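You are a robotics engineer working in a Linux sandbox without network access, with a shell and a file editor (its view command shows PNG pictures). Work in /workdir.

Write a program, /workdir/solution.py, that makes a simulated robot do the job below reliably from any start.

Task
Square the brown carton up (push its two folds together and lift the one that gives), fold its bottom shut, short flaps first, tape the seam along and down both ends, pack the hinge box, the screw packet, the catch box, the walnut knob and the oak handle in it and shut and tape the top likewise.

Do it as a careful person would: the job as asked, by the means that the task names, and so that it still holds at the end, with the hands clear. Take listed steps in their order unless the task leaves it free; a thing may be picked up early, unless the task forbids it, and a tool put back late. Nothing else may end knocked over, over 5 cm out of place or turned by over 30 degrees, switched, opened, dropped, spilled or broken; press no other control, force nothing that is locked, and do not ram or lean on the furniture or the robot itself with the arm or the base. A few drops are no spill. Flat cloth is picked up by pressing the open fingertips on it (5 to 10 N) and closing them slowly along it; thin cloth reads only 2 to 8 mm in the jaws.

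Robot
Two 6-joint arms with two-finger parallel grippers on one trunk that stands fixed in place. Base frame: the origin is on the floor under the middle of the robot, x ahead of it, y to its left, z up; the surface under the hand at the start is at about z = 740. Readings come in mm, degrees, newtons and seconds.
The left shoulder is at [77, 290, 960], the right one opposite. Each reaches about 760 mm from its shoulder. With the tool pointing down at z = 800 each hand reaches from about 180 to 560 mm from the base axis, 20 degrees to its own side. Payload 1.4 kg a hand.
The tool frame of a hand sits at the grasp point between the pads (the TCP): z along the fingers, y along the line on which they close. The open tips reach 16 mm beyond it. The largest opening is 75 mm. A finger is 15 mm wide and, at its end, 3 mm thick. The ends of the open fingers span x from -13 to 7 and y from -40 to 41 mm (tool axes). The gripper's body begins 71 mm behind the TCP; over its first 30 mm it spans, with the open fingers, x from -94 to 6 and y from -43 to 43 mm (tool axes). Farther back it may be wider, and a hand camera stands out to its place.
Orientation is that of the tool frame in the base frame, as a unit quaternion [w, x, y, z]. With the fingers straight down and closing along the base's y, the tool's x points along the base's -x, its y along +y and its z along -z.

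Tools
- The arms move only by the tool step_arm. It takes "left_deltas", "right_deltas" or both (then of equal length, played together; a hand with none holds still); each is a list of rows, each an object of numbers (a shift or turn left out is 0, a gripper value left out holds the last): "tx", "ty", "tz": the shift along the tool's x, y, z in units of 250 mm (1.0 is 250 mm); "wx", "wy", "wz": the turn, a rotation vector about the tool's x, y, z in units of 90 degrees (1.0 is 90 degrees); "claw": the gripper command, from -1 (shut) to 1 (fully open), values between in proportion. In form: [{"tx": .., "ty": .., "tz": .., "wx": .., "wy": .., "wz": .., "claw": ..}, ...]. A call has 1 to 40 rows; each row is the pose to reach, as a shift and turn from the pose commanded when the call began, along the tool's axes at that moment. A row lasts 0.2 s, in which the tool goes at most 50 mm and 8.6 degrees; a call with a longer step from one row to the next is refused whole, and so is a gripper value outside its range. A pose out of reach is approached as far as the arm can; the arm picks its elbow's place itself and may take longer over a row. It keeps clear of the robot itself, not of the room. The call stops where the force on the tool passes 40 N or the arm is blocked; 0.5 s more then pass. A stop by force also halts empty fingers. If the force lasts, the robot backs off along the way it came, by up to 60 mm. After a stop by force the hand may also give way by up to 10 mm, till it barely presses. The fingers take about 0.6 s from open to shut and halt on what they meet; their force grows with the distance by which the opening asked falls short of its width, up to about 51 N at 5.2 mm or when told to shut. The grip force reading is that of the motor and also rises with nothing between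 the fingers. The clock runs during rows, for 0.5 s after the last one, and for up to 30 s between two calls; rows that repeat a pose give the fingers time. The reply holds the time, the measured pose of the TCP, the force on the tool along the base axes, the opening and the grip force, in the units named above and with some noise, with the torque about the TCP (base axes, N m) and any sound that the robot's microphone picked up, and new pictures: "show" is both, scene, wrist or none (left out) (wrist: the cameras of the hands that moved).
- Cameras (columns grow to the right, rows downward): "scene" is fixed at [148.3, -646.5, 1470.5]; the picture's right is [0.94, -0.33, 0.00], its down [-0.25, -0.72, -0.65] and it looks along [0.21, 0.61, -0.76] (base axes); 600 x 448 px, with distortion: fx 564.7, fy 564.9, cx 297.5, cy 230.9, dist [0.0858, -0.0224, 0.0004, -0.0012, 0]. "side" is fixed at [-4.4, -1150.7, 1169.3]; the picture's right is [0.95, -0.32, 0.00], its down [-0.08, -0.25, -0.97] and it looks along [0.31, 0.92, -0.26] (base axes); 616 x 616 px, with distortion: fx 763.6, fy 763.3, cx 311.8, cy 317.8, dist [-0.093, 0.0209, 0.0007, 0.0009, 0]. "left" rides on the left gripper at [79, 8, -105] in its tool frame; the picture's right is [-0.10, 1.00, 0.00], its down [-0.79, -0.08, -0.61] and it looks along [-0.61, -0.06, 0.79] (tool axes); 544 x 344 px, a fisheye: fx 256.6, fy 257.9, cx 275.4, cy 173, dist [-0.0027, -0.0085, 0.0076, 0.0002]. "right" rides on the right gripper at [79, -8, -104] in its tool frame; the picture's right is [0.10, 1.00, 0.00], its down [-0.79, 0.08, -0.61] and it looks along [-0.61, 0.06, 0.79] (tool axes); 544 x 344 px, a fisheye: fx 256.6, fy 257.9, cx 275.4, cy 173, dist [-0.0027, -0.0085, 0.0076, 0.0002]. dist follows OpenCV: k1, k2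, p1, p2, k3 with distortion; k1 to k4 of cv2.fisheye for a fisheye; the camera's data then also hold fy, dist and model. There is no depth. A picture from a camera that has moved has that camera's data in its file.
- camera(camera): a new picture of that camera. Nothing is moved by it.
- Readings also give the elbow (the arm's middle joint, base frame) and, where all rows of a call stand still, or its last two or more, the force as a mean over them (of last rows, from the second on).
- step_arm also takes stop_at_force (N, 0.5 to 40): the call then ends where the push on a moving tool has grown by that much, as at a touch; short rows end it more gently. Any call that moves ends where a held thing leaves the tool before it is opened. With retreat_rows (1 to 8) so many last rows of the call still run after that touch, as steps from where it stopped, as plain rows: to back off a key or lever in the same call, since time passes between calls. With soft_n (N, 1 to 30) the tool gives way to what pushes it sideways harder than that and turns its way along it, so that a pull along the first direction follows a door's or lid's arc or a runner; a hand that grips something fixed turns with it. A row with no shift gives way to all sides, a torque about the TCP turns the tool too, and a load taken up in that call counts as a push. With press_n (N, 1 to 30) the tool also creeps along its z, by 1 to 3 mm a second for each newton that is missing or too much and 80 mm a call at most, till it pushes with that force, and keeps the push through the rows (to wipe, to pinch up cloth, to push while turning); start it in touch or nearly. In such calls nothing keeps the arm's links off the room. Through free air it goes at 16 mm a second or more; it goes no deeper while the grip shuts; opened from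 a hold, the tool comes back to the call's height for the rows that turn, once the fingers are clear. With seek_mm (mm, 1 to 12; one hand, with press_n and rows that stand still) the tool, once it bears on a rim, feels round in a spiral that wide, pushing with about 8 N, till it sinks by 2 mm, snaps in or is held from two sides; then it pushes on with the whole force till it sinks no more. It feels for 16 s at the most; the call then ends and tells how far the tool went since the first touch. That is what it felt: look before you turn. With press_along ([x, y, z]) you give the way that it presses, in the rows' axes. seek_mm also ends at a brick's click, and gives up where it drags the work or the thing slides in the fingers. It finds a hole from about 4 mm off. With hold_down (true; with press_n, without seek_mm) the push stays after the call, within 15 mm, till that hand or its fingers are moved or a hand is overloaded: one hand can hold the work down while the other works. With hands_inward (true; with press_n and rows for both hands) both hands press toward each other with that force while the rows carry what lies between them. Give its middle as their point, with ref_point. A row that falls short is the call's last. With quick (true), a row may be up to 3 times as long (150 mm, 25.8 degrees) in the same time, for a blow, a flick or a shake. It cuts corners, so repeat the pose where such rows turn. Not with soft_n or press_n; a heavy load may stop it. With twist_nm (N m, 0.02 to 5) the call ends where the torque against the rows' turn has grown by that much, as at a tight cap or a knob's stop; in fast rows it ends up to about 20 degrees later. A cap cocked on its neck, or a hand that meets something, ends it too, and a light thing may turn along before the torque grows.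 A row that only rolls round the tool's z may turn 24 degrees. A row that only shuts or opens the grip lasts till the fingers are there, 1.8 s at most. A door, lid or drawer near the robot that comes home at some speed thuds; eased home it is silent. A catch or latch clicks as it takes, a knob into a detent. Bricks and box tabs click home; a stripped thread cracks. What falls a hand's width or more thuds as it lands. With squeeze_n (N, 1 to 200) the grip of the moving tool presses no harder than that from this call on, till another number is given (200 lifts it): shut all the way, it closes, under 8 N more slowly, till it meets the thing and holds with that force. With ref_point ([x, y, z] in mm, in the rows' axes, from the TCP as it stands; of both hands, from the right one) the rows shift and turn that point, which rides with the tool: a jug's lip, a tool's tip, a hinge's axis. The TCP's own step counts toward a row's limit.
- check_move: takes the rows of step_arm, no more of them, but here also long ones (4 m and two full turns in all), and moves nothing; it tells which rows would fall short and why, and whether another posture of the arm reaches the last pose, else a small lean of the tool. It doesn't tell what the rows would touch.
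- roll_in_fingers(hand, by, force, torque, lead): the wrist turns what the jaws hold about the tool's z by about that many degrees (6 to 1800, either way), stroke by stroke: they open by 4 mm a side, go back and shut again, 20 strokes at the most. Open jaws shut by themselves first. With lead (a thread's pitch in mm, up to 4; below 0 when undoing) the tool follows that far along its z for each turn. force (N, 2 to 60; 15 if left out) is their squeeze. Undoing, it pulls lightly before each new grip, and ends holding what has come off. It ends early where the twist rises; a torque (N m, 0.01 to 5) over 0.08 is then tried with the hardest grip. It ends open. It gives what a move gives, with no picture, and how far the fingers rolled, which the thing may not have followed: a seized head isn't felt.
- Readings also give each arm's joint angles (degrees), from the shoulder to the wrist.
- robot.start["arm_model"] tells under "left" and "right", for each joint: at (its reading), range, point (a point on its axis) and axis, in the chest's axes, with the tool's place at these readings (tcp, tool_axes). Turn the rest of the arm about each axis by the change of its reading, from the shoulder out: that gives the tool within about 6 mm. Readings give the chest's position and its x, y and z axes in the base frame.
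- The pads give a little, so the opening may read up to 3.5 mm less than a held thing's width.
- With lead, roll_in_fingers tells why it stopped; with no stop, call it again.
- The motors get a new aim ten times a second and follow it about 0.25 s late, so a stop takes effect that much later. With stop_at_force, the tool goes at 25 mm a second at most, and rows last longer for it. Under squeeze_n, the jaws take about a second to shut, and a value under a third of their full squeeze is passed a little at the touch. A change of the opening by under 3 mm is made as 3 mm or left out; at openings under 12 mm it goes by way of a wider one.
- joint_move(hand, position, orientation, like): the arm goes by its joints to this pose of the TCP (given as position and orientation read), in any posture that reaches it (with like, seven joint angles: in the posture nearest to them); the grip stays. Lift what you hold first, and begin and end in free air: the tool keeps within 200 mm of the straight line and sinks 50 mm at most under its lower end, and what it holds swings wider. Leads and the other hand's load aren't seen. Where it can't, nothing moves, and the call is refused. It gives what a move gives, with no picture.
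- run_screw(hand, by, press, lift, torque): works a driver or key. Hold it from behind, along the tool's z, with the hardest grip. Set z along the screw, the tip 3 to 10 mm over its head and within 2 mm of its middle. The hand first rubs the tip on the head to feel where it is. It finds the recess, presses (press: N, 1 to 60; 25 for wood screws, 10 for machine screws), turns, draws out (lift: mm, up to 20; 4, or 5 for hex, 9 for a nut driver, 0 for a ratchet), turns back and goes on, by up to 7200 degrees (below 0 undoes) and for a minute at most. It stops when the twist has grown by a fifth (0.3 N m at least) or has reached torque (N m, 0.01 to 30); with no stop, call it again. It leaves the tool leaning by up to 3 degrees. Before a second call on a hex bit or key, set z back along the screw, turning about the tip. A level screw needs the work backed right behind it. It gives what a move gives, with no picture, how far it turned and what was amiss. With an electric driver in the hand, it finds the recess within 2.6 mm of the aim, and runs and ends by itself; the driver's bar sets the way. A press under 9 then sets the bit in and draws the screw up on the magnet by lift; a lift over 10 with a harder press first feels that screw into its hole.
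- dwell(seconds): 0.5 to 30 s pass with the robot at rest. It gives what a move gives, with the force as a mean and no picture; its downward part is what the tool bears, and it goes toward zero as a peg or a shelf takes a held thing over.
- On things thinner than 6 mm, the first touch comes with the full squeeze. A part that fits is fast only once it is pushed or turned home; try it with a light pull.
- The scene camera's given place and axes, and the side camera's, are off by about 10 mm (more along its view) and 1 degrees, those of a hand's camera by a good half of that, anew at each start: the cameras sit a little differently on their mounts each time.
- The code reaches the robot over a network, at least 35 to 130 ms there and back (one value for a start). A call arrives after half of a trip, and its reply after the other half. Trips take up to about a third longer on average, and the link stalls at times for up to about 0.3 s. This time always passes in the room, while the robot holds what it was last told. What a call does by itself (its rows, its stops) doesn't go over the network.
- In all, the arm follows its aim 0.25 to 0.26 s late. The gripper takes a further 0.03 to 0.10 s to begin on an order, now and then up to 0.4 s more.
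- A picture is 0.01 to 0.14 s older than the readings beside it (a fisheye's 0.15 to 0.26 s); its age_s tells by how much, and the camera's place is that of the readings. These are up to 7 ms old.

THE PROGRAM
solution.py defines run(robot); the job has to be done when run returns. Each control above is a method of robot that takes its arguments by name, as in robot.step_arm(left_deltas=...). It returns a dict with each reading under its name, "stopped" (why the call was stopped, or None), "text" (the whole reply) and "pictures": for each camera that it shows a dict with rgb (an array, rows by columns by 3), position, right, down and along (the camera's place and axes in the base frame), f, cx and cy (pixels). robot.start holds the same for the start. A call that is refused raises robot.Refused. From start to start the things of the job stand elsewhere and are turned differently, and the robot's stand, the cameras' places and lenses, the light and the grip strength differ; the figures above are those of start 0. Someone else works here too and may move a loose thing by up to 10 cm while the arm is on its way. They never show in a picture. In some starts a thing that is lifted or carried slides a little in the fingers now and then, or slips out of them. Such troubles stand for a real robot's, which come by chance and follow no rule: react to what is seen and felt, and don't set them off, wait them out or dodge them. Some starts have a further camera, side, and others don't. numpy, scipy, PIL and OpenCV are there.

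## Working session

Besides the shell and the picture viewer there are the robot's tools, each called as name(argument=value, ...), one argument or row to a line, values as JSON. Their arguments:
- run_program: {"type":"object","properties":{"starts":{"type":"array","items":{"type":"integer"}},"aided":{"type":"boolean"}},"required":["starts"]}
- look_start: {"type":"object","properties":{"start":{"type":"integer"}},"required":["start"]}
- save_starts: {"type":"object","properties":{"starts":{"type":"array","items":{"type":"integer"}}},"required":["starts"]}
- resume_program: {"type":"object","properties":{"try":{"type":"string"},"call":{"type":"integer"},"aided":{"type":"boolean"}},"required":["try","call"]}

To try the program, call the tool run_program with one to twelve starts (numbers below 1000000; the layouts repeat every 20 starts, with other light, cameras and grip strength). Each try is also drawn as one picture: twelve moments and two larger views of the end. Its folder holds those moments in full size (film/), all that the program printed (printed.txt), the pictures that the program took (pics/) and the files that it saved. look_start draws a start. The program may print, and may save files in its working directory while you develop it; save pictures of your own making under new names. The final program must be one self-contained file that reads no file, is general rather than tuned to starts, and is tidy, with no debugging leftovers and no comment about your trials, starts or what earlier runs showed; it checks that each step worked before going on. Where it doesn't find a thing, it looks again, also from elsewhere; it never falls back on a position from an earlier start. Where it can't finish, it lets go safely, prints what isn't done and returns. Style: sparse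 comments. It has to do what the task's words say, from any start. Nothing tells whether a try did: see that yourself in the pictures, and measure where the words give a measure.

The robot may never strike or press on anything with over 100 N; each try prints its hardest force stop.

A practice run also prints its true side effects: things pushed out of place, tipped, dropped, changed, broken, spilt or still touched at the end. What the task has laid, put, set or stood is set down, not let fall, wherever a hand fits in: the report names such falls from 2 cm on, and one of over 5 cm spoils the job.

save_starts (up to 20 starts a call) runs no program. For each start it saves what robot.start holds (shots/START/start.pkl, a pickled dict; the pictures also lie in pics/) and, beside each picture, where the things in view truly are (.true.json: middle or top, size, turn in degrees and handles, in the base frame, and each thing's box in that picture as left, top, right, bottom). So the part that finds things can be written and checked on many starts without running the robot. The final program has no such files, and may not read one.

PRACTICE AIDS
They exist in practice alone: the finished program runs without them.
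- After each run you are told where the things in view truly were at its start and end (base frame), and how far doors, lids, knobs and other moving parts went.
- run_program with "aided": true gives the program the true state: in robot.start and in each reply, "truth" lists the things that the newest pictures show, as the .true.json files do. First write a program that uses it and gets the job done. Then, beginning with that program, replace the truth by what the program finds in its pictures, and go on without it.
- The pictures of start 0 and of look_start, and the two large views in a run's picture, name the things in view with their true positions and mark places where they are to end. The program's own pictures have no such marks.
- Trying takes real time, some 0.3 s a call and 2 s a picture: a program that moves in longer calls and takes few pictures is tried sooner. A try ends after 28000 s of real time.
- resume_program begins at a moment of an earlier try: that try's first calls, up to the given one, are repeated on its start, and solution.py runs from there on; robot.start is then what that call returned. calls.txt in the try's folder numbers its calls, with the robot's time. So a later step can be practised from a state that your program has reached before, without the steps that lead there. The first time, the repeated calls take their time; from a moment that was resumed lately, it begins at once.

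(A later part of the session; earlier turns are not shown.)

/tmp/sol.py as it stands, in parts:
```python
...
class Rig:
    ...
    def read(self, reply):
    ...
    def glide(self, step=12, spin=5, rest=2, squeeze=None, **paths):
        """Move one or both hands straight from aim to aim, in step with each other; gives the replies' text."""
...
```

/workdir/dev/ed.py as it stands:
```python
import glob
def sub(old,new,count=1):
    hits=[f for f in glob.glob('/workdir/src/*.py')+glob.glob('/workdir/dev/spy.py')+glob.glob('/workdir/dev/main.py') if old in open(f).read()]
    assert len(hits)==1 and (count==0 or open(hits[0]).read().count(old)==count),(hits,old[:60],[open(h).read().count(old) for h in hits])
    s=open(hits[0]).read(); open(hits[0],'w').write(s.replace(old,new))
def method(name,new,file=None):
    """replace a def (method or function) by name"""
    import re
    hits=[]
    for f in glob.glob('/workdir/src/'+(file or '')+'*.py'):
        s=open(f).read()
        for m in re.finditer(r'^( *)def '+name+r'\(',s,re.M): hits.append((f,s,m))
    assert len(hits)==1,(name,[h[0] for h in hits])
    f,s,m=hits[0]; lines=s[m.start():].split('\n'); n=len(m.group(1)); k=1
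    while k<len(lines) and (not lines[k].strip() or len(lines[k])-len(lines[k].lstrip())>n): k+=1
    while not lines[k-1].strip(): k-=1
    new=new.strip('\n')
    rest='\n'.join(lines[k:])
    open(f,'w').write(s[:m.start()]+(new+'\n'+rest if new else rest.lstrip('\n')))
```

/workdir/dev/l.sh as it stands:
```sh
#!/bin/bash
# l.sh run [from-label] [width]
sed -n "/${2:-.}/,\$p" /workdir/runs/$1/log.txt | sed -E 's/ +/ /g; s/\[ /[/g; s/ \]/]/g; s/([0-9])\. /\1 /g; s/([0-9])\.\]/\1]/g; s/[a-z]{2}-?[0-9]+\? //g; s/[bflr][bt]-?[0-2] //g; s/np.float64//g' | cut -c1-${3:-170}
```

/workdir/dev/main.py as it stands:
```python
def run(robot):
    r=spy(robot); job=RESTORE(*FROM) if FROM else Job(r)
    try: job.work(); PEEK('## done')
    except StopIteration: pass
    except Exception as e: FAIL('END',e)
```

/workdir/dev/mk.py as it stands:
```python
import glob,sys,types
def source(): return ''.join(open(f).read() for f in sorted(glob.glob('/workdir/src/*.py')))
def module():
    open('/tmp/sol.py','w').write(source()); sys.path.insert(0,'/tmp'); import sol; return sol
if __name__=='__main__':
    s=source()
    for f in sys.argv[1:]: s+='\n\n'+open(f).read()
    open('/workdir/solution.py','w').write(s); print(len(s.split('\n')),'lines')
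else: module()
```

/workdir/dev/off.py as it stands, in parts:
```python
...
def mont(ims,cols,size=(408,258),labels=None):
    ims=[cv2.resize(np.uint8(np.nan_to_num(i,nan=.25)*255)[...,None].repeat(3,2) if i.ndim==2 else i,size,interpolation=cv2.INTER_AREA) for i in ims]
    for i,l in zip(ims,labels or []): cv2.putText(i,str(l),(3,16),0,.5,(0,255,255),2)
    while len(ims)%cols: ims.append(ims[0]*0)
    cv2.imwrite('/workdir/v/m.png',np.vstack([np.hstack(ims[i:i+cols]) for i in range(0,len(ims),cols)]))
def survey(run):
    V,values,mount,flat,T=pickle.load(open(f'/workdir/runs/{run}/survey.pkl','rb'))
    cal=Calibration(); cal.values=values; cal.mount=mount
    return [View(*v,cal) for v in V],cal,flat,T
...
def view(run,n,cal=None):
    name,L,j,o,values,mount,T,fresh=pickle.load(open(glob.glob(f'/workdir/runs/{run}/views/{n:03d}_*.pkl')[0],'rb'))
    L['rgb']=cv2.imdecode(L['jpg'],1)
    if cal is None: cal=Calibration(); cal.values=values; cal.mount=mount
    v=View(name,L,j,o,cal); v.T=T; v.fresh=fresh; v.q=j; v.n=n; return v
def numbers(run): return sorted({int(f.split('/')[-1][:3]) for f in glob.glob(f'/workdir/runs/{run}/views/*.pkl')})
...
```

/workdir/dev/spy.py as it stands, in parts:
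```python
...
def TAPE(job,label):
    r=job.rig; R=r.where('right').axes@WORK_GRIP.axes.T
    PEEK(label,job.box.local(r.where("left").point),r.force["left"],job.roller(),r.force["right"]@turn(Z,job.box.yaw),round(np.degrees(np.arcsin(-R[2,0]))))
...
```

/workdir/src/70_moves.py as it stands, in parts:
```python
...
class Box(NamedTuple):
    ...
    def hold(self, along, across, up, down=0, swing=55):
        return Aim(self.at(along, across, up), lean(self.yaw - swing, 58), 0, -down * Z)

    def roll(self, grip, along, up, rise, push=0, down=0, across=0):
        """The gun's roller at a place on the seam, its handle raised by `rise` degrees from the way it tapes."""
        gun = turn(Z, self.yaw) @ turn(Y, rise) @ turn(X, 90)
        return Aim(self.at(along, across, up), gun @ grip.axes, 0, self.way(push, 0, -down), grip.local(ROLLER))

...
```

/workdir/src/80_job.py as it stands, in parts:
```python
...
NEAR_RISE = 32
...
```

```bash
cd /workdir && cat src/60_survey.py
```

```text
# ---------------------------------------------------------------- finding things

def around(view, faces):
    return cv2.dilate(silhouette(view.lens, view.pose, faces), np.ones((5, 5), np.uint8)) > 0


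def cues_of(views, kind, ignoring=()):
    cues = [view.cue(kind) for view in views]
    for view, cue in zip(views, cues):
        for faces in ignoring:
            cue[around(view, faces)] = np.nan
    return cues


def refine(shape, state, spread, views, cues):
    state = search(shape, state, views, cues, 12, 3, range(-9, 10, 3), 8)[0]
    return fit(shape, state, spread, views, cues, (6, 4, 3, 3))


def find_wall(views, carton, placard, nearest=520):
    """A point of the wall along the table's left end and the table's direction, from the light strip round its top."""
    grid = np.stack(np.meshgrid(np.arange(0, 1000, 4.0), np.arange(-800, 800, 4.0), [TABLE]), -1)[:, :, 0]
    cues = cues_of(views, "card", [flat_shape(carton), placard_shape(placard)])
    layers = np.array([sample(cue, project(view.lens, view.pose, grid), np.nan) for view, cue in zip(views, cues)])
    seen = np.isfinite(layers)
    ridges = [cv2.morphologyEx(np.nan_to_num(layer, nan=1), cv2.MORPH_TOPHAT, np.ones((7, 7))) for layer in layers]
    ridge = (ridges * seen).sum(axis=0) / np.maximum(seen.sum(axis=0), 2)
    middle = placed(carton, 65 * X)
    spots, weights = grid[ridge > 0.05] - middle, np.minimum(ridge[ridge > 0.05], 0.25)

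    def strongest(direction, least, most):
        votes, bins = np.histogram(spots @ direction, np.arange(least - 20, most, 4), weights=weights)
        votes = np.convolve(votes, [-1, -1, -1, 0, 2, 2, 2, 0, -1, -1, -1], "valid")
        return votes.max(), bins[votes.argmax() + 5] + 7

    yaw = max(placard[2] + np.arange(-11, 11, 0.5), key=lambda yaw: strongest(-heading(yaw)[1], 90, 450)[0]
              + strongest(-heading(yaw)[0], nearest, 850)[0])
    votes, distance = strongest(-heading(yaw)[0], nearest, 850)
    return np.r_[(middle - heading(yaw)[0] * (distance if votes > 35 else nearest))[:2], yaw]


class Survey:
    """Finds the things on the table and keeps the rig's obstacles up to date."""

    def __init__(self, rig):
        self.rig = rig
        self.camera = {hand: rig.look(hand, rig.robot.start["pictures"][hand]).place for hand in HANDS}
        self.flat = self.placard = self.wall = self.gun = self.form = self.box = self.lost = None
        self.fittings, self.last_seen = {}, {}

    @property
    def carton(self):
        return self.form.shape(self.box) if self.form else flat_shape(self.flat)

    def outlooks(self, hand, target, ranges, ahead, room=25):
        """Postures from which the hand's camera looks down on a target, `ahead` mm beyond the fingertips."""
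        rig, found, camera = self.rig, [], self.camera[hand]
        solids, other, az = rig.obstacles(), rig.other_arm(hand), azimuth(target - SHOULDER[hand])
        sight = (vec(ahead, 0, TIP) - camera) / norm(vec(ahead, 0, TIP) - camera)
        for distance, swing, tilt, roll in itertools.product(ranges, range(-100, 101, 25), (-30, -15, 0, 15, 35, 55),
                                                             (-90, -45, 0, 45, 90)):
            R = lean(az + swing, tilt, roll)
            q = rig.posture(hand, Aim(target, R, 75, at=camera + distance * sight))
            if (R @ sight)[2] < -0.5 and joint_margin(q) > 9 and rig.clearance(hand, q, 75, solids, other=other) > room:
                found.append((q, R @ sight))
        return found

    def visit(self, hand, q):
        self.rig.travel(**{hand: self.rig.aim_at(hand, q, 75)})
        return self.rig.look(hand)

    def overlook(self, hand, target, count=1, ranges=(300, 380), way=-Z):
        """Pictures of a target from a near outlook along a way, then from others with a different line of sight."""
        options, views, sights = self.outlooks(hand, target, ranges, 40), [], []
        for _ in range(count if options else 0):
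            here = self.rig.joints[hand]
            q, sight = min(options, key=lambda option: norm((option[0] - here) * vec(1, 1, 1, 0.7, 0.7, 0.5))
                           - 400 * option[1] @ way - 300 * min([0.45] + [norm(option[1] - old) for old in sights]))
            sights.append(sight)
            views.append(self.visit(hand, q))
        return views

    def park(self, hand):
        q = vec(-10, -8, 108, 70, 0, 0) if hand == "left" else vec(-60, -8, 108, 70, 0, 0)
        self.rig.travel(**{hand: self.rig.aim_at(hand, q, 75)})

    def calibrate(self):
        """Find the flat carton, and from its outline in many postures the errors of the arms and cameras."""
        rig = self.rig
        rig.calibration.values[:] = 0
        views = [rig.look(name) for name in ("scene", "right", "left")]
        cues = cues_of(views, "card")
        guess, contrast = search(flat_shape, (380, -120, -90), views[:2], cues[:2], 300, 20, range(-90, 90, 8))
        if contrast < 0.3:
            raise Failed("the flat carton was not found")
        starts = [search(flat_shape, guess, [view], [cue], 70, 7, range(-12, 13, 3), 8)[0]
                  for view, cue in zip(views, cues)]
        self.flat = fit(flat_shape, guess, (50, 50, 20), views, cues, (12, 12, 10, 8, 6, 4, 3), 24, starts, True)[0]
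        self.map_room(views)
        for hand, idle in (HANDS, HANDS[::-1]):
            self.park(idle)
            views += [rig.look(idle), rig.look("scene")]
            middle = placed(self.flat, 65 * X)
            visited = [views[0].joints[hand]]
            for ahead, count in ((0, 3), (45, 5)):
                options = [q for q, _ in self.outlooks(hand, middle, (260, 340), ahead, 45)]
                tour = []
                for _ in range(count):
                    tour.append(max(options, key=lambda q: min(norm((q - old) * vec(2, 1, 1, 1, 1, 0.6))
                                                               for old in visited + tour)))
                visited += tour
                views += [self.visit(hand, q) for q in sorted(tour, key=lambda q: q[5] if ahead else -q[5])]
            rig.calibration.mount[hand] = find_mount([view for view in views if view.name == hand])
        for view in views:
            view.mask_robot()
        self.flat, agreement = fit(flat_shape, self.flat, (50, 50, 20), views, cues_of(views, "card"),
                                   (24, 20, 16, 12, 9, 6, 4, 3, 3), 24, calibrate=True)
        LOG("calibrated", self.flat, agreement, rig.calibration.values[[3, 4, 5, 15, 16, 17]], TRUE())
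        rig.last = dict.fromkeys(HANDS)
        if agreement < 0.72:
            raise Failed("the pictures of the flat carton do not agree")
        self.map_room(views)

    def map_room(self, views):
        cues = cues_of(views, "white", [self.carton])
        guess = np.r_[placed(self.flat, vec(65, 230, 0))[:2], self.flat[2]]
        placard = search(placard_shape, guess, views[:7], cues[:7], 210, 14, range(-40, 41, 4), 10)[0]
        self.placard = fit(placard_shape, placard, (20, 20, 5), views, cues, count=24)[0]
        self.wall = find_wall(views, self.flat, self.placard)
        LOG("room", self.placard, self.wall)
        self.rig.room.update(placard=[solid(self.placard, -212, 212, 0, 150, -20, 284, -20)],
                             wall=[solid(self.wall, -500, 0, -900, 900, 0, 900)],
                             carton=[bounds(self.flat, self.carton)])

    def card_cues(self, views):
        """The carton's colour where the bare table lies behind it."""
        others = [fitting.shape(state) for fitting, state in self.fittings.items()]
        if "gun" in self.rig.room:
            others.append(placed(self.gun, np.vstack([drum(30, 12, 56, 0, 58), block(30, 154, -63, 0, 0, 58)])))
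        cues = cues_of(views, "card", [placard_shape(self.placard), *others])
        left_end = (placed(self.wall, 25 * X) - placed(self.placard, 0 * Z)) @ heading(self.wall[2])[0]
        top = np.array([[[x, y, 0], [x + 100, y, 0], [x + 100, y + 100, 0], [x, y + 100, 0]]
                        for x in left_end + np.arange(0, 1100, 100) for y in range(-490, 100, 100)])
        for view, cue in zip(views, cues):
            cue[silhouette(view.lens, view.pose, placed([*self.placard[:2], self.wall[2]], top)) == 0] = np.nan
        return cues

    def all_views(self, target, count=1):
        views = [view for hand in HANDS[::-1] for view in self.overlook(hand, target, count, (330, 400))]
        return views + [self.rig.look("scene")]

    def find_flat(self, views=None):
        for count in (1, 2):
            views = views or self.all_views(placed(self.flat, 65 * X), count)
            cues = self.card_cues(views)
            state = search(flat_shape, self.flat, views, cues, 130, 10, range(-40, 41, 4), 8)[0]
            state, agreement = refine(flat_shape, state, (20, 20, 10), views, cues)
            LOG("flat", state, agreement, TRUE())
            if agreement > 0.65:
                self.flat, self.form = state, None
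                self.rig.room["carton"] = [bounds(state, self.carton)]
                return state
            views = None
        raise Failed("the flat carton was not found")

    def expect(self, form, state, margin=25):
        self.form, self.box = form, np.array(state, float)
        self.rig.room["carton"] = [bounds(self.box, self.carton, margin)]

    def match_box(self, form, guess, views, turns=32):
        """A flap taken to be folded is raised again where card is seen in its place."""
        cues = self.card_cues(views)

        def fitted(state, reaches):
            return fit(form.shape, state, np.r_[20, 20, 10, 8, np.where(state[4:] < 80, 12, 0.1)], views, cues, reaches, 16)

        state = search(form.shape, guess, views, cues, 130, 10, range(-turns, turns + 1, 4), 6)[0]
        state = fitted(state, (16, 14, 12, 9, 6, 4))[0]
        for angle, flap in itertools.product((0, 25, 50), range(4, 8)):
            if state[flap] > angle + 20 and (flap % 2 == 0 or min(state[4::2]) < 33):
                raised = np.where(np.arange(8) == flap, angle, state)
                values = np.concatenate([cue[silhouette(view.lens, view.pose, form.shape(raised)) > around(view, form.shape(state))]
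                                         for view, cue in zip(views, cues)])
                if (values > 0.5).sum() > 2 * (values < 0.5).sum() + 60:
                    state = raised
        return fitted(state, (9, 6, 4, 3, 3))

    def identify(self):
        """Which of the ways in question the carton rests in, after a mishap. None stands for flat."""
        guesses = [(form, guess) for form, guess in self.lost.items() if form]
        if SLEEVE in self.lost and INVERTED not in self.lost:
            guesses += [(SLEEVE, np.r_[self.lost[SLEEVE][:3], skew, np.zeros(4)]) for skew in range(-75, 0, 17)]
        views = guesses and self.all_views(placed(np.mean([guess for _, guess in guesses], axis=0), 90 * Z), 2)
        matches = [(form, *self.match_box(form, guess, views, 88)) for form, guess in guesses]
        LOG("identify", *[(*form, state.round(), round(float(agreement), 2)) for form, state, agreement in matches], BOX(), TRUE())
        form, state, _ = max(matches + [(None, None, 0.55)], key=lambda match: match[2])
        if form and state[3] > -81:
            self.expect(form, state, 4)
        elif form or None in self.lost:
            self.find_flat()
        else:
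            raise Failed("the carton was not found")
        self.lost = None

    def confirm_carton(self):
        """With the hands about to touch it: is it still where it was seen?"""
        shape, state = (self.form.shape, self.box) if self.form else (flat_shape, self.flat)
        views = [self.rig.look(name) for name in (*HANDS, "scene")]
        cues = self.card_cues(views)
        here, anywhere = (search(shape, state, views, cues, span, 10, range(-turns, turns + 1, 6))[1]
                          for span, turns in ((10, 6), (110, 30)))
        LOG("still there", here, anywhere)
        if anywhere > max(here + 0.2, 0.35):
            raise Failed("the carton has been moved")

    def tape_seen(self, box):
        """Whether a strip warmer than the card covers the seam and, if in sight, the far end; and the near end."""
        stations = vec(-126, -111, -75, -38, 0, 38, 75, 115)
        along, across = np.meshgrid(stations, (-12, 12, -44, 44), indexing="ij")
        spots = placed(box, np.stack([np.clip(along, -96, 96), across, box.rim - np.maximum(abs(along) - 96, 0)], -1))
        normals = np.where(abs(stations[:, None]) > 96, np.sign(stations[:, None]) * box.way(1, 0, 0), Z)
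        warmer = np.full(len(stations), np.nan)
        for count in (1, 2):
            for hand, side in SIDE.items():
                for view in self.overlook(hand, box.at(-95 * side, 0, -20), count, (220, 280), box.way(side, 0, -0.45)):
                    warmth = np.where(view.clear, cv2.blur(view.tones[..., 0] - view.tones[..., 2], (3, 3)), np.nan)
                    values = sample(warmth, project(view.lens, view.pose, spots), np.nan)
                    sights = view.pose[0] - spots[:, 0]
                    facing = (sights * normals).sum(axis=1) > 0.3 * norm(sights)
                    step = values[:, :2].min(axis=1) - np.fmin(values[:, 2], values[:, 3])
                    warmer = np.fmax(warmer, np.where(facing, step, np.nan))
            LOG("tape", 100 * warmer)
            taped = warmer > 0.12
            seen = taped[2:-1].sum() >= 4 and (taped[-1] or np.isnan(warmer[-1])), taped[:2].all()
            if all(seen):
                break
        return seen

    def find_box(self, form=None, guess=None):
        """Look at the squared carton from above with all cameras."""
        if form:
            self.expect(form, guess)
        views = []
        for count in (1, 2):
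            views += self.all_views(placed(self.box, 90 * Z), count)
            state, agreement = self.match_box(self.form, self.box, views)
            LOG("box", state, agreement, BOX(), TRUE())
            if agreement > 0.68 - 0.07 * count:
                self.expect(self.form, state, 4)
                return
        raise Failed("the carton does not rest as it should")

    def find_gun(self):
        """Look for the tape gun to the right of the carton, or where it lay before."""
        right, back = heading(self.wall[2])
        first = placed(self.flat, 65 * X) + 350 * right if self.gun is None else placed(self.gun, 0 * Z)
        for shift in (0 * Z, -120 * back, 150 * right, 150 * back, -200 * right):
            if (self.match_gun(self.overlook("right", first + shift), first + shift, 200, 0.35)
                    and self.match_gun(self.overlook("right", placed(self.gun, -60 * X), 2), self.gun, 200)):
                return
        raise Failed("the tape gun was not found")

    def match_gun(self, views, near, span, least=0.5):
        cues = cues_of(views, "blue")
        state, contrast = search(gun_shape, np.r_[near[:2], 0], views, cues, span, 8, range(0, 360, 8))
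        if contrast < 0.35:
            return False
        state, agreement = refine(gun_shape, state, (20, 20, 10), views, cues)
        LOG("gun", state, contrast, agreement, WHERE("blue tape gun"))
        if agreement > least:
            self.gun, self.rig.room["gun"] = state, gun_solids(state)
        return agreement > least

    def find_fittings(self):
        """Look for all the fittings; they lie together to the left of the carton."""
        right, back = heading(self.wall[2])
        target = placed(self.flat, 65 * X) + 70 * back
        target += right * ((placed(self.wall, 240 * X) - target) @ right)
        for shift in (0 * Z, -50 * back, 110 * back, 130 * right):
            views = self.overlook("left", target + shift, 1, (360, 440))
            for fitting in FITTINGS[::-1]:
                if fitting not in self.fittings:
                    self.match_fitting([fitting], views, target, 260, 0.75)
            if self.fittings:
                target = placed(np.median(list(self.fittings.values()), axis=0), 0 * Z)
            self.fittings = {fitting: state for fitting, state in self.fittings.items() if norm(state[:2] - target[:2]) < 220}
            if len(self.fittings) == len(FITTINGS):
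                break
        self.last_seen = {fitting.name: target for fitting in FITTINGS}
        self.rig.room["board"] = [solid(state, -62, 62, -62, 62, 0, 8) for state in self.fittings.values()]

    def find_again(self, fitting):
        """Look round where a fitting was last; gives it as it now rests, or None."""
        for spot in self.last_seen[fitting.name] + 90 * np.array([0 * Z, Y, X, -X, -Y]):
            views = self.overlook("left", spot, 2)
            if found := self.match_fitting(fitting.rests, views, spot, 180, 0.5 if fitting.cue == "walnut" else 0.65):
                return found
        return None

    def confirm_fitting(self, fitting, state):
        """Its place as seen from just above, where it lies in the hand's shadow."""
        views = [self.rig.look("left")]
        cues = [cv2.morphologyEx(views[0].cue(fitting.cue, -4 * (fitting.cue == "white")), cv2.MORPH_CLOSE, np.ones((5, 5)))]
        state, contrast = search(fitting.shape, state, views, cues, 18, 3, range(-12, 13, 4))
        state, agreement = refine(fitting.shape, state, (10, 10, 10, 2), views, cues)
        LOG("close", state, contrast, agreement, WHERE(fitting.name))
        if contrast < 0.45 or agreement < 0.55:
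            raise Failed(f"the {fitting.name} is not under the hand")
        self.last_seen[fitting.name] = placed(state, 0 * Z)
        return state

    def match_fitting(self, rests, views, near, span, least):
        """Note and give the way of resting that suits the pictures best, if enough of its outline agrees."""
        known = [other.shape(state) for other, state in self.fittings.items() if other.cue == rests[0].cue]
        matches = [(least, None, None)]
        for fitting in rests:
            cues = cues_of(views, fitting.cue, [self.carton, placard_shape(self.placard), *known])
            for _ in range(3):
                state, contrast = search(fitting.shape, np.r_[near[:2], 0, 7], views, cues, span, 6, fitting.turns)
                if contrast < 0.35:
                    break
                state, agreement = refine(fitting.shape, state, (10, 10, 10, 2 * len(views)), views, cues)
                LOG(fitting.name, state, contrast, agreement, WHERE(fitting.name))
                matches.append((agreement, fitting, state))
                if agreement > 0.75:
                    break
                for view, cue in zip(views, cues):
                    cue[around(view, fitting.shape(state))] = np.nan
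        _, fitting, state = max(matches, key=lambda match: match[0])
        if fitting:
            self.fittings[fitting], self.rig.room[fitting.name] = state, [bounds(state, fitting.shape(state))]
        return fitting
```

```bash
cd /workdir && cat src/30_view.py | sed -n 1,200p; cat > /tmp/h.py <<'E'
from off import *
ims=[];lab=[]
for run in ('075_start11','075_start15','075_start39'):
    for m in re.finditer(r'^(\d+) tape \[(.*)',open(f'/workdir/runs/{run}/log.txt').read(),re.M):
        n=int(m[1]); print(run,n,m[2])
        for k in [k for k in numbers(run) if n-3<=k<=n]:
            v=view(run,k)
            if v.name=='left': ims.append(v.lens['rgb'][...,::-1].copy()); lab.append(f'{run[-2:]} {k}')
mont(ims,3,(544,344),lab)
E
dev/py /tmp/h.py
```

```text
# ---------------------------------------------------------------- pictures

def project(lens, pose, points):
    """Pixels of base-frame points; those outside the field go far off the picture."""
    x, y, z = np.moveaxis((points - pose[0]) @ pose[1], -1, 0)
    k = lens["dist"]
    if lens["model"] == "fisheye":
        r = np.hypot(x, y) + 1e-9
        t = np.arctan2(r, z)
        s = t * np.polyval([*k[3::-1], 1], t * t) / r
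        u, v, seen = x * s, y * s, t < 1.4
    else:
        a, b = x / np.maximum(z, 1), y / np.maximum(z, 1)
        r2 = a * a + b * b
        s = 1 + r2 * (k[0] + r2 * (k[1] + r2 * k[4]))
        u = a * s + 2 * k[2] * a * b + k[3] * (r2 + 2 * a * a)
        v = b * s + 2 * k[3] * a * b + k[2] * (r2 + 2 * b * b)
        seen = r2 < 1.2
    return np.where(seen[..., None], np.stack([lens["f"] * u + lens["cx"], lens["fy"] * v + lens["cy"]], -1), -1e4)


def rays(lens, pose, pixels):
    m = (np.asarray(pixels, float) - (lens["cx"], lens["cy"])) / (lens["f"], lens["fy"])
    k = lens["dist"]
    fisheye = lens["model"] == "fisheye"
    r = t = norm(m)[..., None] + 1e-9
    for _ in range(5):
        t = r / np.polyval([*k[3::-1], 1] if fisheye else [k[4], k[1], k[0], 1], t * t)
    t = t if fisheye else np.arctan(t)
    return np.concatenate([m / r * np.sin(t), np.cos(t)], -1) @ pose[1].T


def sample(image, pixels, border=0):
    uv = np.float32(pixels).reshape(-1, pixels.shape[-2], 2)
    values = cv2.remap(image, uv[..., 0], uv[..., 1], cv2.INTER_LINEAR, borderValue=border)
    return values.reshape(pixels.shape[:-1] + image.shape[2:])


def rim_points(faces, count):
    """Points along each side of each face."""
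    t = np.arange(count)[:, None] / count
    return faces[:, :, None] * (1 - t) + np.roll(faces, -1, 1)[:, :, None] * t


def silhouette(lens, pose, faces, margin=0):
    mask = np.zeros(np.add(lens["rgb"].shape[:2], 2 * margin), np.uint8)
    for outline in project(lens, pose, rim_points(faces, 6)).reshape(len(faces), -1, 2) + margin:
        outline = outline[outline[:, 0] > -1e3]
        if len(outline) > 2:
            cv2.fillPoly(mask, [np.int32(outline * 8)], 1, shift=3)
    return mask


@functools.lru_cache
def home_error(hand, *offsets):
    home = inverse(hand, SHOULDER[hand] * (0, 0.5, 1) + 320 * X, lean(0, 0))
    return forward(hand, home + offsets)[0] - forward(hand, home)[0]


class Calibration:
    """Errors of both arms (joint zeros, place, camera mount) and of the fixed camera, with their certainty."""

    ARM_SPREAD = [0.5, 0.5, 0.5, 2.5, 2.5, 1.5, 5, 5, 5, 0.4, 0.4, 0.4]
    PART = {"left": slice(0, 12), "right": slice(12, 24), "scene": slice(24, 30)}

    def __init__(self):
        self.spread = np.r_[self.ARM_SPREAD, self.ARM_SPREAD, 8, 8, 15, 0.8, 0.8, 0.8]
        self.values = np.zeros(30)
        self.mount = {hand: np.zeros(3) for hand in HANDS}

    def arm(self, hand, change=0):
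        """Joint offsets and base shift; the readings are nearly right in place at the home pose."""
        x = self.values[self.PART[hand]] + change
        return x[:6], x[6:9] - home_error(hand, *x[:6])

    def camera(self, view, change=0, slack=0):
        x = self.values[self.PART[view.name]] + change
        if view.name == "scene":
            return view.place + view.axes @ x[:3], view.axes @ turn_by(x[3:])
        offsets, shift = self.arm(view.name, change)
        p, R = forward(view.name, view.joints[view.name] + offsets + view.slack + slack)
        tilt = R @ turn_by(x[9:])
        return p + shift + TIP * R[:, 2] + tilt @ (view.place + self.mount[view.name] - TIP * Z), tilt @ view.axes


FINGER_HULL = np.array([[5, 0, 16], [-3, 0, 16], [5, 3, 16], [7, 0, -71], [7, 22, -50], [7, 22, -71], [-94, 0, -65]])
PLATFORM_TOP = np.array([[[160, -480, 860], [160, 480, 860], [-60, 480, 860], [-60, -480, 860]]], float)


class View:
    """A picture with the arms' state when it was taken. A hand camera's place is kept in tool axes."""

    def __init__(self, name, lens, joints, openings, calibration):
        self.name, self.lens, self.openings, self.calibration = name, lens, openings, calibration
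        self.joints = {hand: q + sag(hand, q) for hand, q in joints.items()}
        self.place = np.array(lens["position"], float)
        self.axes = Rotation.from_matrix(np.transpose([lens["right"], lens["down"], lens["along"]])).as_matrix()
        self.slack = np.zeros(6)
        if name in HANDS:
            p, R = forward(name, joints[name])
            self.place, self.axes = R.T @ (self.place - p), R.T @ self.axes
        self.mask_robot()
        self.tones, self.headroom = self.even_out()

    @property
    def pose(self):
        return self.calibration.camera(self)

    def mask_robot(self):
        pose, lens = self.pose, self.lens
        hidden = silhouette(lens, pose, PLATFORM_TOP)
        for hand in HANDS:
            offsets, shift = self.calibration.arm(hand)
            centres = balls(hand, self.joints[hand] + offsets, self.openings[hand]) + shift
            sizes = 1.15 * lens["f"] * (BALL_RADII + 6) / np.maximum(norm(centres - pose[0]), 40)
            first = -len(ARM_RADII) if hand == self.name else 0
            for (u, v), size in zip(project(lens, pose, centres)[first:], sizes[first:]):
                cv2.circle(hidden, (int(u), int(v)), int(size), 1, -1)
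        if self.name in HANDS:
            mount = self.calibration.mount[self.name]
            rows, columns = np.indices(hidden.shape)
            own = np.uint8((rows > lens["cy"] + 0.36 * lens["f"])
                           | (np.hypot(columns - lens["cx"], rows - lens["cy"]) > 1.08 * lens["f"]))
            for side in (1, -1):
                finger = (FINGER_HULL + self.openings[self.name] / 2 * Y) * (1, side, 1)
                pixels = project(lens, (self.place + mount, self.axes), finger)
                cv2.fillConvexPoly(own, cv2.convexHull(np.int32(pixels)), 1)
            hidden |= cv2.dilate(own, np.ones((11, 11) if mount.any() else (35, 35), np.uint8))
        self.clear = 1 - hidden

    def even_out(self):
        """Log colours relative to the bare table, freed of vignetting, and the room left up to white."""
        rgb = cv2.GaussianBlur(np.float32(self.lens["rgb"]), (0, 0), 0.7) + 8
        rows, columns = np.indices(rgb.shape[:2], np.float32)
        r2 = ((columns - self.lens["cx"]) ** 2 + (rows - self.lens["cy"]) ** 2) / self.lens["f"] ** 2
        tones = np.log(rgb)
        if self.name in HANDS:
            inner, outer = (np.percentile(tones[ring, 0], 99.5) for ring in (r2 < 0.3, abs(r2 - 0.9) < 0.15))
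            tones += np.float32(np.clip((inner - outer) / 0.7, 0, 0.3)) * r2[..., None]
        spots = np.stack(np.meshgrid(np.arange(230, 600, 12.0), np.arange(-600, 350, 12.0), [TABLE]), -1).reshape(-1, 3)
        pixels = project(self.lens, self.pose, spots)
        colours = sample(tones, pixels)[sample(np.float32(self.clear), pixels) > 0.99]
        grey = np.log(vec(108, 105, 103))
        if len(colours) > 20:
            warmth = colours[:, 0] - colours[:, 2] + (colours[:, 1] > np.log(228))
            grey = np.median(colours[warmth <= np.percentile(warmth, 40)], axis=0)
        return tones - np.float32(grey), np.clip(np.log(255) - grey[0], 0.28, 1)

    def cue(self, kind, lowest=0):
        """How much each pixel looks like a kind of surface, up to 1; NaN where the robot is in the way."""
        r, g, b = np.moveaxis(self.tones, -1, 0)
        warm, light = (r - b) / (0.2 + 0.5 * self.headroom), r / self.headroom
        value = {"card": lambda: 0.8 * (np.maximum(warm, 0) + np.clip(light, -0.3, 1)),
                 "blue": lambda: -1.2 * warm,
                 "white": lambda: 1.3 * np.minimum(r, b) / self.headroom - np.maximum(warm - 0.25, 0),
                 "warm": lambda: np.minimum(1.2 * warm + 0.5 * np.minimum(light, 3 * warm), 1.5 + 4 * r),
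                 "walnut": lambda: np.minimum((r - g) / 0.22, 1.3 - 3 * light)}[kind]()
        return np.where(self.clear, np.clip(value, lowest, 1), np.nan).astype(np.float32)


def find_mount(views):
    """How far a hand's camera sits off its given place, from the fingertips: they stay dark in all its pictures."""
    view = views[0]
    nominal = (view.place, view.axes)
    tips = np.array([[5, side * (view.openings[view.name] / 2 + 1.8), TIP] for side in (-1, 1)])
    level = np.max([np.float32(other.lens["rgb"]) @ np.float32([1.5, 0, -1]) for other in views], axis=0)
    rows, columns = np.mgrid[-8:15, -14:15]
    wedge = np.clip(np.min([rows + 0.7, 2 + 0.27 * rows - columns, 1.7 + 0.66 * rows + columns], axis=0), 0, 1)
    seen = []
    for (u, v), template in zip(np.int32(project(view.lens, nominal, tips)) - 50, (wedge, wedge[:, ::-1])):
        patch = level[v:v + 100, u:u + 100]
        patch = np.log(np.clip(patch, 40, np.percentile(patch, 60)))
        match = cv2.resize(cv2.matchTemplate(patch, np.float32(-template), cv2.TM_CCOEFF_NORMED), None, None, 3, 3,
                           cv2.INTER_CUBIC)
        _, likeness, _, corner = cv2.minMaxLoc(match)
        if likeness < 0.7:
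            raise Failed("the fingertips were not found in the hand camera")
        seen.append((vec(*corner) - 1) / 3 + (u + 14, v + 8.5))
    shift = np.zeros(3)
    for _ in range(3):
        miss, slope = slopes(lambda d: (project(view.lens, nominal, tips - shift - d) - seen).ravel(), 3)
        shift -= np.linalg.solve(slope.T @ slope + np.eye(3) / 25, slope.T @ miss + shift / 25)
    return shift
075_start11 212  36.3  33.7  51.9  58.   85.1  85.3 102.5  30.9]
075_start11 461 97.9 78.8 54.5 62.9 68.9 66.7 85.8 70.2]
075_start15 209  87.4  81.8  86.1 105.3 105.4  99.3  30.7  48.8]
075_start15 457 117.1 111.5  80.4  94.1  98.8  89.7  78.7  68.7]
075_start39 214 117.4 112.6  86.9  89.5 117.1 113.3  98.8  36.3]
075_start39 441 117.4 121.3  58.2  65.5  85.3  84.1  87.6  71. ]
```

View /workdir/v/m.png

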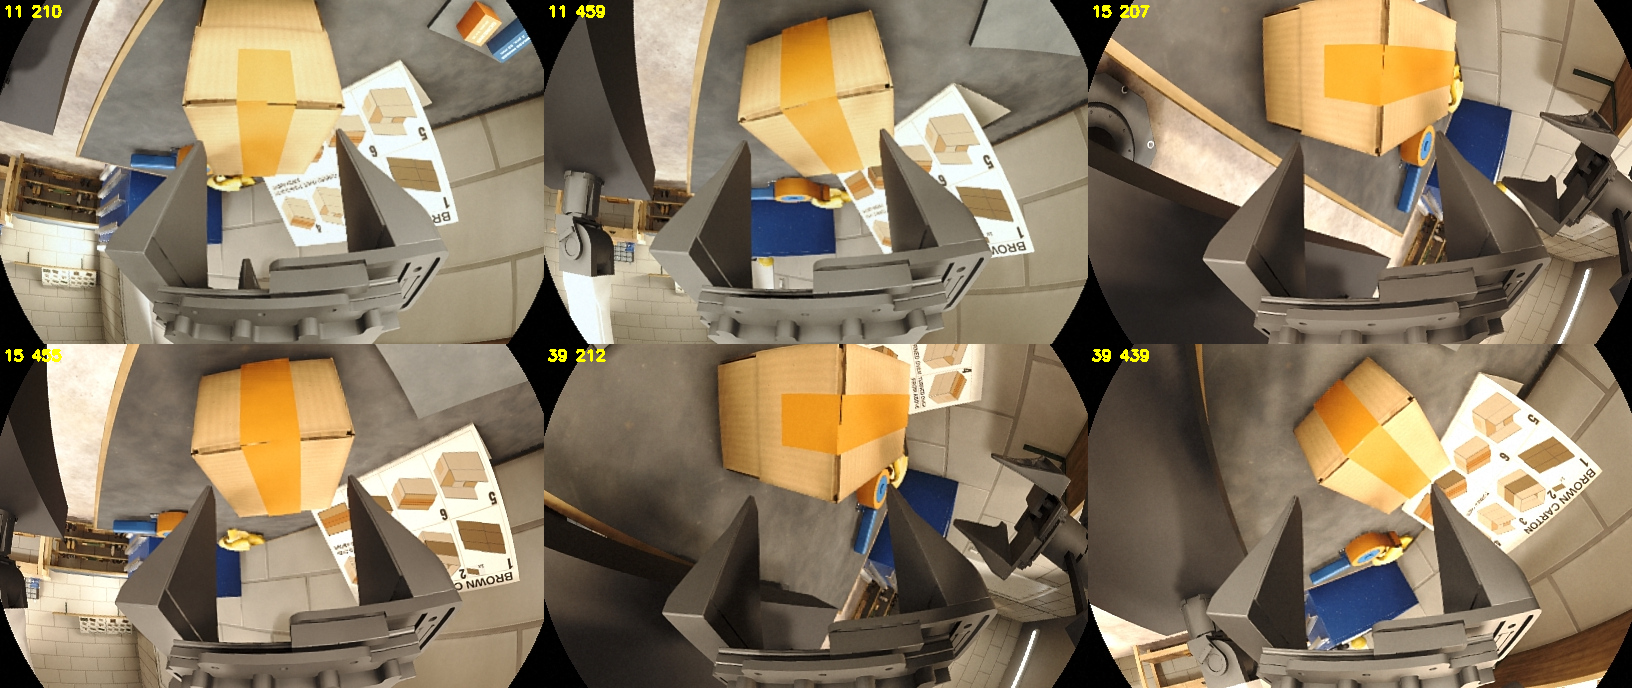

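```bash
cd /workdir && cat > /tmp/e.py <<'E'
from ed import *
method('finish_tape','''
    def finish_tape(self):
        """Roll down the near wall, then tilt the gun till its blade cuts."""
        box = self.box
        self.roll((-108, -2, 34, 1, 2), (-108, -8, NEAR_RISE, 4, 2), (-108, -12, NEAR_RISE, 7, 2),
                  (-108, -41, NEAR_RISE, 7, 2), step=6)
        TAPE(self, "down")
        for rise in (60, 66, 72, 77):
            if "snap" in self.roll((-108, -42, rise, 6, 2)):
                break
        self.survey.box[4:], self.freshly_taped = 90, True
        self.roll((-140, -42, 55))
        self.rig.glide(step=25, left=[box.hold(45, 25, 30), box.hold(-10, 150, 80, swing=25)])
        self.roll((-130, 50, 60), (60, 50, 70, 0, 0, -80), step=25)
''')
E
dev/py /tmp/e.py; dev/l.sh 075_start17 "turn the bottom" 150 | grep -v "failed\|heard\|still there\|workplace\|room to work\|lower\|edge" | cut -c1-150 | head -150
```

```text
102 ## turn the bottom up 382
102 pinch (55, 50, -20) 19.69
110 pinched 9.90 [-1.1 -0.3 4.4] | C[392, -69, 743] y-82 t1 bb-14 lw90 rw90 
112 hang 2.70 [-1 3 -1.4] | C[287, -241, 861] y-49 t75 bb-12 lw77 rw77 
114 down 3.00 [-0.3 -1.3 4.3] | C[336, -201, 854] y-49 t90 bt3 lw75 rw75 
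121 box [393 -174.7 -50.9 -14.6 -4.8 -1.2 -7.5 -0.1] 0.94 | [395.5 -171] -49.0 | C[336, -201, 854] y-49 t90 bb-6 lw75 rw75 
121 ## fold the short bottom flaps 472
128 ready [0 0 0] [-1.5 -0.4 -0.8] | C[336, -201, 854] y-49 t90 bb-6 lw75 rw75 
130 in [0.3 -1.4 3.9] [-2.1 0.2 2.4] | C[344, -215, 854] y-49 t90 bb-6 lb155 rb139 lw87 rw87 
131 > stopped in row 10 (left hand): the held thing left the tool; the commanded pose is now the measured one
134 pliers [0.4 -0.5 -0.5] [1.6 0 -0.4] 15.30 15.60 | C[342, -209, 877] y-48 t91 lb168 rb171 lw87 rw87 
144 box [403.2 -192.8 -49 -2.4 0 90 -11.3 90] 0.92 | [407 -187.5] -47.7 | C[355, -230, 854] y-48 t90 bb-6 lb100 rb96 lw87 rw87 
144 ## fold the long bottom flaps 576
152 pressed [-1.6 21.3 5.7] [-2 -23.3 5.1] [0.3 0 13.9] [-0.6 0.7 12.2] | C[353, -229, 854] y-49 t90 bb91 fb91 lb100 rb96 bt3 lw88 rw88 
158 box [402.6 -192.4 -47 -4.3 54.7 90 47.3 90] 0.87 | [404 -188.5] -48.6 | C[352, -230, 854] y-49 t90 bb53 fb53 lb100 rb96 lw87 rw87 
158 ## turn the tape gun 655
158 shift [349.5 -517.6 376.1] 31.41 [0.3 0 -1] True
160 gun [381.5 -491 345.4] 0.78 0.92 | [382, -483, 769] -13 t0
162 gun held 21.90 [0.2 0.2 0.5]
165 gun laid [-0.1 1.1 -2.1]
167 ## tape the bottom 700
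170 gun [347.1 -522.1 15.4] 0.68 0.85 | [348, -514, 769] 17 t0
172 gun held 21.90 [-0.1 2.1 0.3]
183 press [-60.9 -1.8 5.5] [0.7 -0.5 19.9] [100.6 0.2 -45.8] [5.3 -4.1 -5.2] | C[357, -225, 854] y-44 t90 bb91 fb91 lb100 rb96 lw87 
189 end [45.5 17.5 6] [-1 0.3 17] [-93.4 13 12.6] [0.1 -0.6 6.6] | C[357, -224, 854] y-44 t90 bb91 fb91 lb100 rb97 lw87 rw87 
193 down [45.1 17.5 5.5] [-0.8 0 17.8] [-106.5 -3.4 -50.1] [-5.1 4.6 -3.2] | C[366, -239, 854] y-41 t90 bb91 fb91 lb100 rb98 lw87 rw87 
204 gun laid [0.4 0.1 1.3]
206 ## check the bottom tape 1022
211 box [409.3 -195.2 -41.3 -3.9 90 90 90 90] 0.76 | [411.5 -192.5] -40.8 | C[365, -241, 854] y-41 t90 bb91 fb91 lb100 rb99 lw87 rw87 
215 tape [-2.1 -3.8 2.3 14.1 74.4 84.8 104.9 43.6]
223 tape [-1.1 -2.8 2.3 14.1 78.6 99.4 110.3 43.6]
235 box [410.3 -197.9 -37.7 -5.6 90 90 90 90] 0.85 | [412 -194.5] -39.4 | C[367, -244, 854] y-39 t90 bb91 fb91 lb100 rb99 lw87 rw87 
239 tape [-1.5 -3.9 6.5 0.1 71.6 90.4 108.6 nan]
247 tape [-0.7 -1.7 6.5 1 95 99.6 112.5 2.6]
247 ## make room at the bottom 1159
247 bear ((60, 0), 10) ((60, 0), 8)
267 box [406.2 -185.8 -43.2 -5.4 90 90 90 90] 0.83 | [408 -182] -44.6 | C[359, -227, 854] y-45 t90 bb91 fb91 lb100 rb99 lw87 rw87 
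267 ## tape the bottom 1231
270 gun [359.1 -529.5 14.4] 0.74 0.83 | [360, -522, 769] 16 t0
272 gun [360.1 -528.1 14.9] 0.64 0.81 | [360, -522, 769] 16 t0
274 gun held 21.90 [0 0.1 0.3]
285 press [-62.2 -2.2 4.8] [-0.5 0.3 19.1] [107.4 0.2 -47.2] [4.7 -3.8 -3.4] | C[359, -226, 854] y-44 t90 bb91 fb91 lb100 rb99 lw87 
291 end [44.8 17.7 5.5] [-0.9 0 17.1] [-93.7 12.3 12.9] [0.9 -0.8 5.2] | C[360, -225, 854] y-44 t90 bb91 fb91 lb100 rb99 lw87 rw87 
295 down [44.9 17.7 5.7] [-0.3 0.5 18.1] [-106.2 -3.7 -50] [-4 3.4 -3.1] | C[365, -244, 854] y-38 t90 bb91 fb91 lb100 rb99 lw87 rw87 
302 gun laid [0.5 -0.6 0.3]
304 ## check the bottom tape 1534
309 box [405 -197.3 -38.2 -4.4 90 90 90 90] 0.78 | [407.5 -194] -37.6 | C[364, -245, 854] y-38 t90 bb91 fb91 lb100 rb99 lw87 rw87 
313 tape [100.6 0.1 4.7 -1 97.6 88.9 106.7 nan]
321 tape [112.7 1.8 4.7 1.8 97.6 100.9 108.3 10.8]
321 ## make room at the bottom 1593
321 bear ((60, 0), 10) ((60, 0), 8)
341 box [410 -181.6 -45 -5.2 90 90 90 90] 0.89 | [411.5 -177.5] -46.7 | C[361, -221, 854] y-46 t90 bb91 fb91 lb100 rb99 lw87 rw87 
341 ## tape the bottom 1664
344 gun [366.9 -534.5 14] 0.65 0.77 | [367, -527, 769] 15 t0
346 gun held 21.90 [-0.3 1.5 1.8]
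357 press [-60.9 -2.2 5.3] [0.1 -0.8 19.5] [107 -0 -45.3] [5.7 -4.4 -3.6] | C[361, -221, 854] y-46 t90 bb91 fb91 lb100 rb99 lw87 
363 end [44 19.2 3] [0.3 0 18.4] [-92.2 12 11.8] [0.2 -0.1 6.6] | C[362, -221, 854] y-46 t90 bb91 fb91 lb100 rb99 lw87 rw87 
367 down [44 18.9 3.2] [-0.6 1.1 18.1] [-106.9 -2.3 -49.6] [-4.7 3.5 -3.8] | C[364, -234, 854] y-42 t90 bb91 fb91 lb100 rb99 lw87 rw87 
375 gun laid [0 -0.5 0.2]
377 ## check the bottom tape 1901
382 box [408 -190 -41.5 -4 90 90 90 90] 0.77 | [410.5 -186.5] -41.7 | C[364, -235, 854] y-41 t90 bb91 fb91 lb100 rb99 lw87 rw87 
386 tape [90.8 87.9 73.5 93.9 99.2 92.5 106.7 43.4]
386 ## tip the carton over 1921
386 bear ((60, 0), 10) ((60, 0), 8)
406 box [407.3 -134.6 -74 3.9 -6.1 -3.2 -10.6 -0.9] 0.83 | [408.5 -133] -73.51011 | C[407, -130, 875] y-74 t180 bb91 fb91 lb99 rb99 lw87 rw87 
406 ## turn the top up 1981
406 pinch (55, 35, -20) 29.78
414 pinched 10.80 [0.2 -2.4 4.5] | C[413, -129, 875] y-73 t180 fb91 lb99 ft-13 lw87 rw87 
416 hang 3.00 [1.1 -2.5 -0.6] | C[432, -83, 825] y-44 t101 fb91 lb98 ft-8 lw87 rw87 
418 down 3.00 [-2.2 0.9 13.4] | C[470, -65, 789] y-45 t85 fb91 lb98 rb99 ft4 lw87 rw87 
419 > left hand out of reach, approached as far as the arm can: row 1 (row 1: the arm can't take that pose from this posture; short by 0.0 mm and 4.0 
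419 FAILED turn the top up a move ended early: out of reach [('upend', 1559), ('release', 737), ('grip', 732), ('glide', 678), ('play', 691)]
420 ## find the carton again 2028
432 identify (99, True, array([443., -90., -46., -1., 14., -35., 1., 16]), 0.61) (99, False, array([422., -120., -45., 2., -0., -3., -6., 2]), 0.98) |
432 ## pack the screw packet 2061
433 grasp screw packet [19.4 28 0 0] 16.10
435 close [610.7 61 9.1 6.5] 0.56 0.54 | [601, 69, 763] -78 t0
435 FAILED pack the screw packet the screw packet is not under the hand [('pack', 1839), ('pick', 1808), ('confirm_fitting', 1143)]
436 ## find the carton again 2076
447 identify (99, False, array([422., -120., -46., 3., -2., -2., -7., 2]), 0.97) | [424.5 -116.5] -45.0 | C[470, -67, 790] y-45 t90 bb91 lb98 lw87 rw8
447 ## find the screw packet 2100
453 screw packet [596.5 70.7 101.4 10.3] 0.75 1.00 | [601, 69, 763] -78 t0
453 screw packet [601.7 69.1 102.4 1.6] 0.61 0.67 | [601, 69, 763] -78 t0
453 ## pack the screw packet 2123
454 grasp screw packet [281.4 36 0 0] 29.38
456 close [599.4 68.7 103.2 7.5] 0.95 1.00 | [601, 69, 763] -78 t0
456 grasp screw packet [283.2 36 0 0] 26.09
458 held 39.30 [-3.2 1.4 -0.8]
476 box [422.8 -119.1 -45.6 2.4 -3.9 -0.3 -8.1 -0.2] 0.97 | [424.5 -116.5] -45.0 | C[470, -67, 790] y-45 t90 bb91 lb98 lw87 rw87 
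476 | [454, -187, 765] 37 t5
476 ## pack the walnut knob 2186
477 grasp walnut knob [-9.8 36 0 0] 29.93
479 close [683.1 191.7 -24.8 1.1] 0.58 0.63 | [683, 195, 765] -173 t0
479 grasp walnut knob [-9.9 36 0 0] 26.30
481 held 36.90 [2.3 0.3 2.5]
499 box [415.2 -112.2 -45.7 2.6 -5.4 -0.3 -8.4 -3] 0.96 | [417 -110] -45.4 | C[463, -61, 790] y-45 t90 bb90 fb90 lb96 lw87 rw87 
499 | [446, -181, 764] 37 t3 | [354, -84, 768] -137 t5?
499 ## pack the oak handle 2242
500 grasp oak handle [11.3 20 0 0] 30.32
502 close [624.2 269.2 9.6 4.7] 0.53 0.55 | [625, 274, 760] -167 t0
502 FAILED pack the oak handle the oak handle is not under the hand [('pack', 1839), ('pick', 1808), ('confirm_fitting', 1143)]
503 ## find the carton again 2249
514 identify (99, False, array([415., -114., -46., 2., -4., -1., -7., -2]), 0.97) | [417 -110] -45.4 | C[463, -61, 790] y-45 t90 bb90 lb96 lw87 rw87 
514 ## find the oak handle 2275
520 oak handle [623.6 270.6 13.6 1.5] 0.52 0.69 | [625, 274, 760] -167 t0
520 oak handle [624.5 269.2 16.9 6.3] 0.46 0.62 | [625, 274, 760] -167 t0
520 ## pack the oak handle 2297
521 grasp oak handle [13.6 20 0 0] 25.26
523 close [627.9 273.2 11.7 -0.7] 0.53 0.54 | [625, 274, 760] -167 t0
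523 FAILED pack the oak handle the oak handle is not under the hand [('pack', 1839), ('pick', 1808), ('confirm_fitting', 1143)]
524 ## find the carton again 2307
535 identify (99, False, array([414., -114., -46., 3., -5., -3., -7., -0]), 0.98) | [417 -110] -45.4 | C[463, -61, 790] y-45 t90 bb90 lb96 lw87 rw87 
535 ## find the oak handle 2331
541 oak handle [622.9 270.4 13.8 2.2] 0.50 0.70 | [625, 274, 760] -167 t0
541 oak handle [624.5 271.5 11.9 3.7] 0.42 0.55 | [625, 274, 760] -167 t0
541 ## pack the oak handle 2357
542 grasp oak handle [13.8 20 0 0] 25.95
544 close [628 273.8 11.3 0.2] 0.46 0.52 | [625, 274, 760] -167 t0
544 FAILED pack the oak handle the oak handle is not under the hand [('pack', 1839), ('pick', 1808), ('confirm_fitting', 1143)]
545 ## find the carton again 2368
556 identify (99, False, array([414., -114., -46., 3., -4., -2., -7., -0]), 0.97) | [417 -110] -45.4 | C[463, -61, 790] y-45 t90 fb90 lb96 lw87 rw87 
556 ## find the oak handle 2393
562 oak handle [623.3 270.7 13.9 1.6] 0.49 0.71 | [625, 274, 760] -167 t0
562 oak handle [624.4 269.2 16.7 6] 0.43 0.63 | [625, 274, 760] -167 t0
562 ## pack the oak handle 2419
563 grasp oak handle [13.9 20 0 0] 25.31
565 close [627.5 272.6 11.5 -0.2] 0.53 0.56 | [625, 274, 760] -167 t0
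565 grasp oak handle [11.5 20 0 0] 23.61
567 held 17.70 [3.3 0 0.4]
585 box [414.5 -113.7 -45.5 2.8 -0.8 0.6 -7.7 -2.7] 1.00 | [417 -110] -45.4 | C[463, -61, 790] y-45 t90 bb90 lb95 rb92 lw87 rw87 
585 | [445, -181, 764] 37 t3 | [354, -84, 768] -137 t5? | [416, -135, 756] -140 t179
585 ## pack the catch box 2490
586 grasp catch box [274.9 28 0 0] 26.22
588 close [589.8 167.5 95.5 3.8] 0.98 1.00 | [591, 172, 759] -85 t0
588 grasp catch box [275.5 28 0 0] 24.68
590 held 31.20 [2.1 0.5 0.3]
608 box [414.6 -113.9 -45.5 2.8 -1.3 0.4 -7.4 -2.3] 0.99 | [417 -110] -45.4 | C[463, -61, 790] y-45 t90 bb90 lb95 rb91 lw87 rw87 
608 | [445, -181, 763] 37 t1 | [354, -84, 768] -137 t5? | [416, -135, 756] -140 t180 | [410, -138, 774] 43 t13
608 ## pack the hinge box 2553
609 grasp hinge box [266.9 60 12 14] 9.42
611 close [691 80.1 91.3 4.7] 0.86 0.97 | [694, 85, 761] -89 t0
611 grasp hinge box [271.3 52 12 14] 15.50
613 held 48.30 [3.7 -0.8 2]
616 ## find the hinge box 2583
621 hinge box [684.2 82.8 155.4 6] 0.88 1.00 | [688, 84, 761] -24 t0
621 hinge box [682.9 83.8 168.7 5] 0.67 0.52 | [688, 84, 761] -24 t0
621 hinge box [651.7 77.3 68.5 9.3] 0.35 0.37 | [688, 84, 761] -24 t0
621 ## pack the hinge box 2595
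622 grasp hinge box [335.4 36 0 0] 10.20
624 close [684.8 82.3 155.4 5.6] 1.00 1.00 | [688, 84, 761] -24 t0
```

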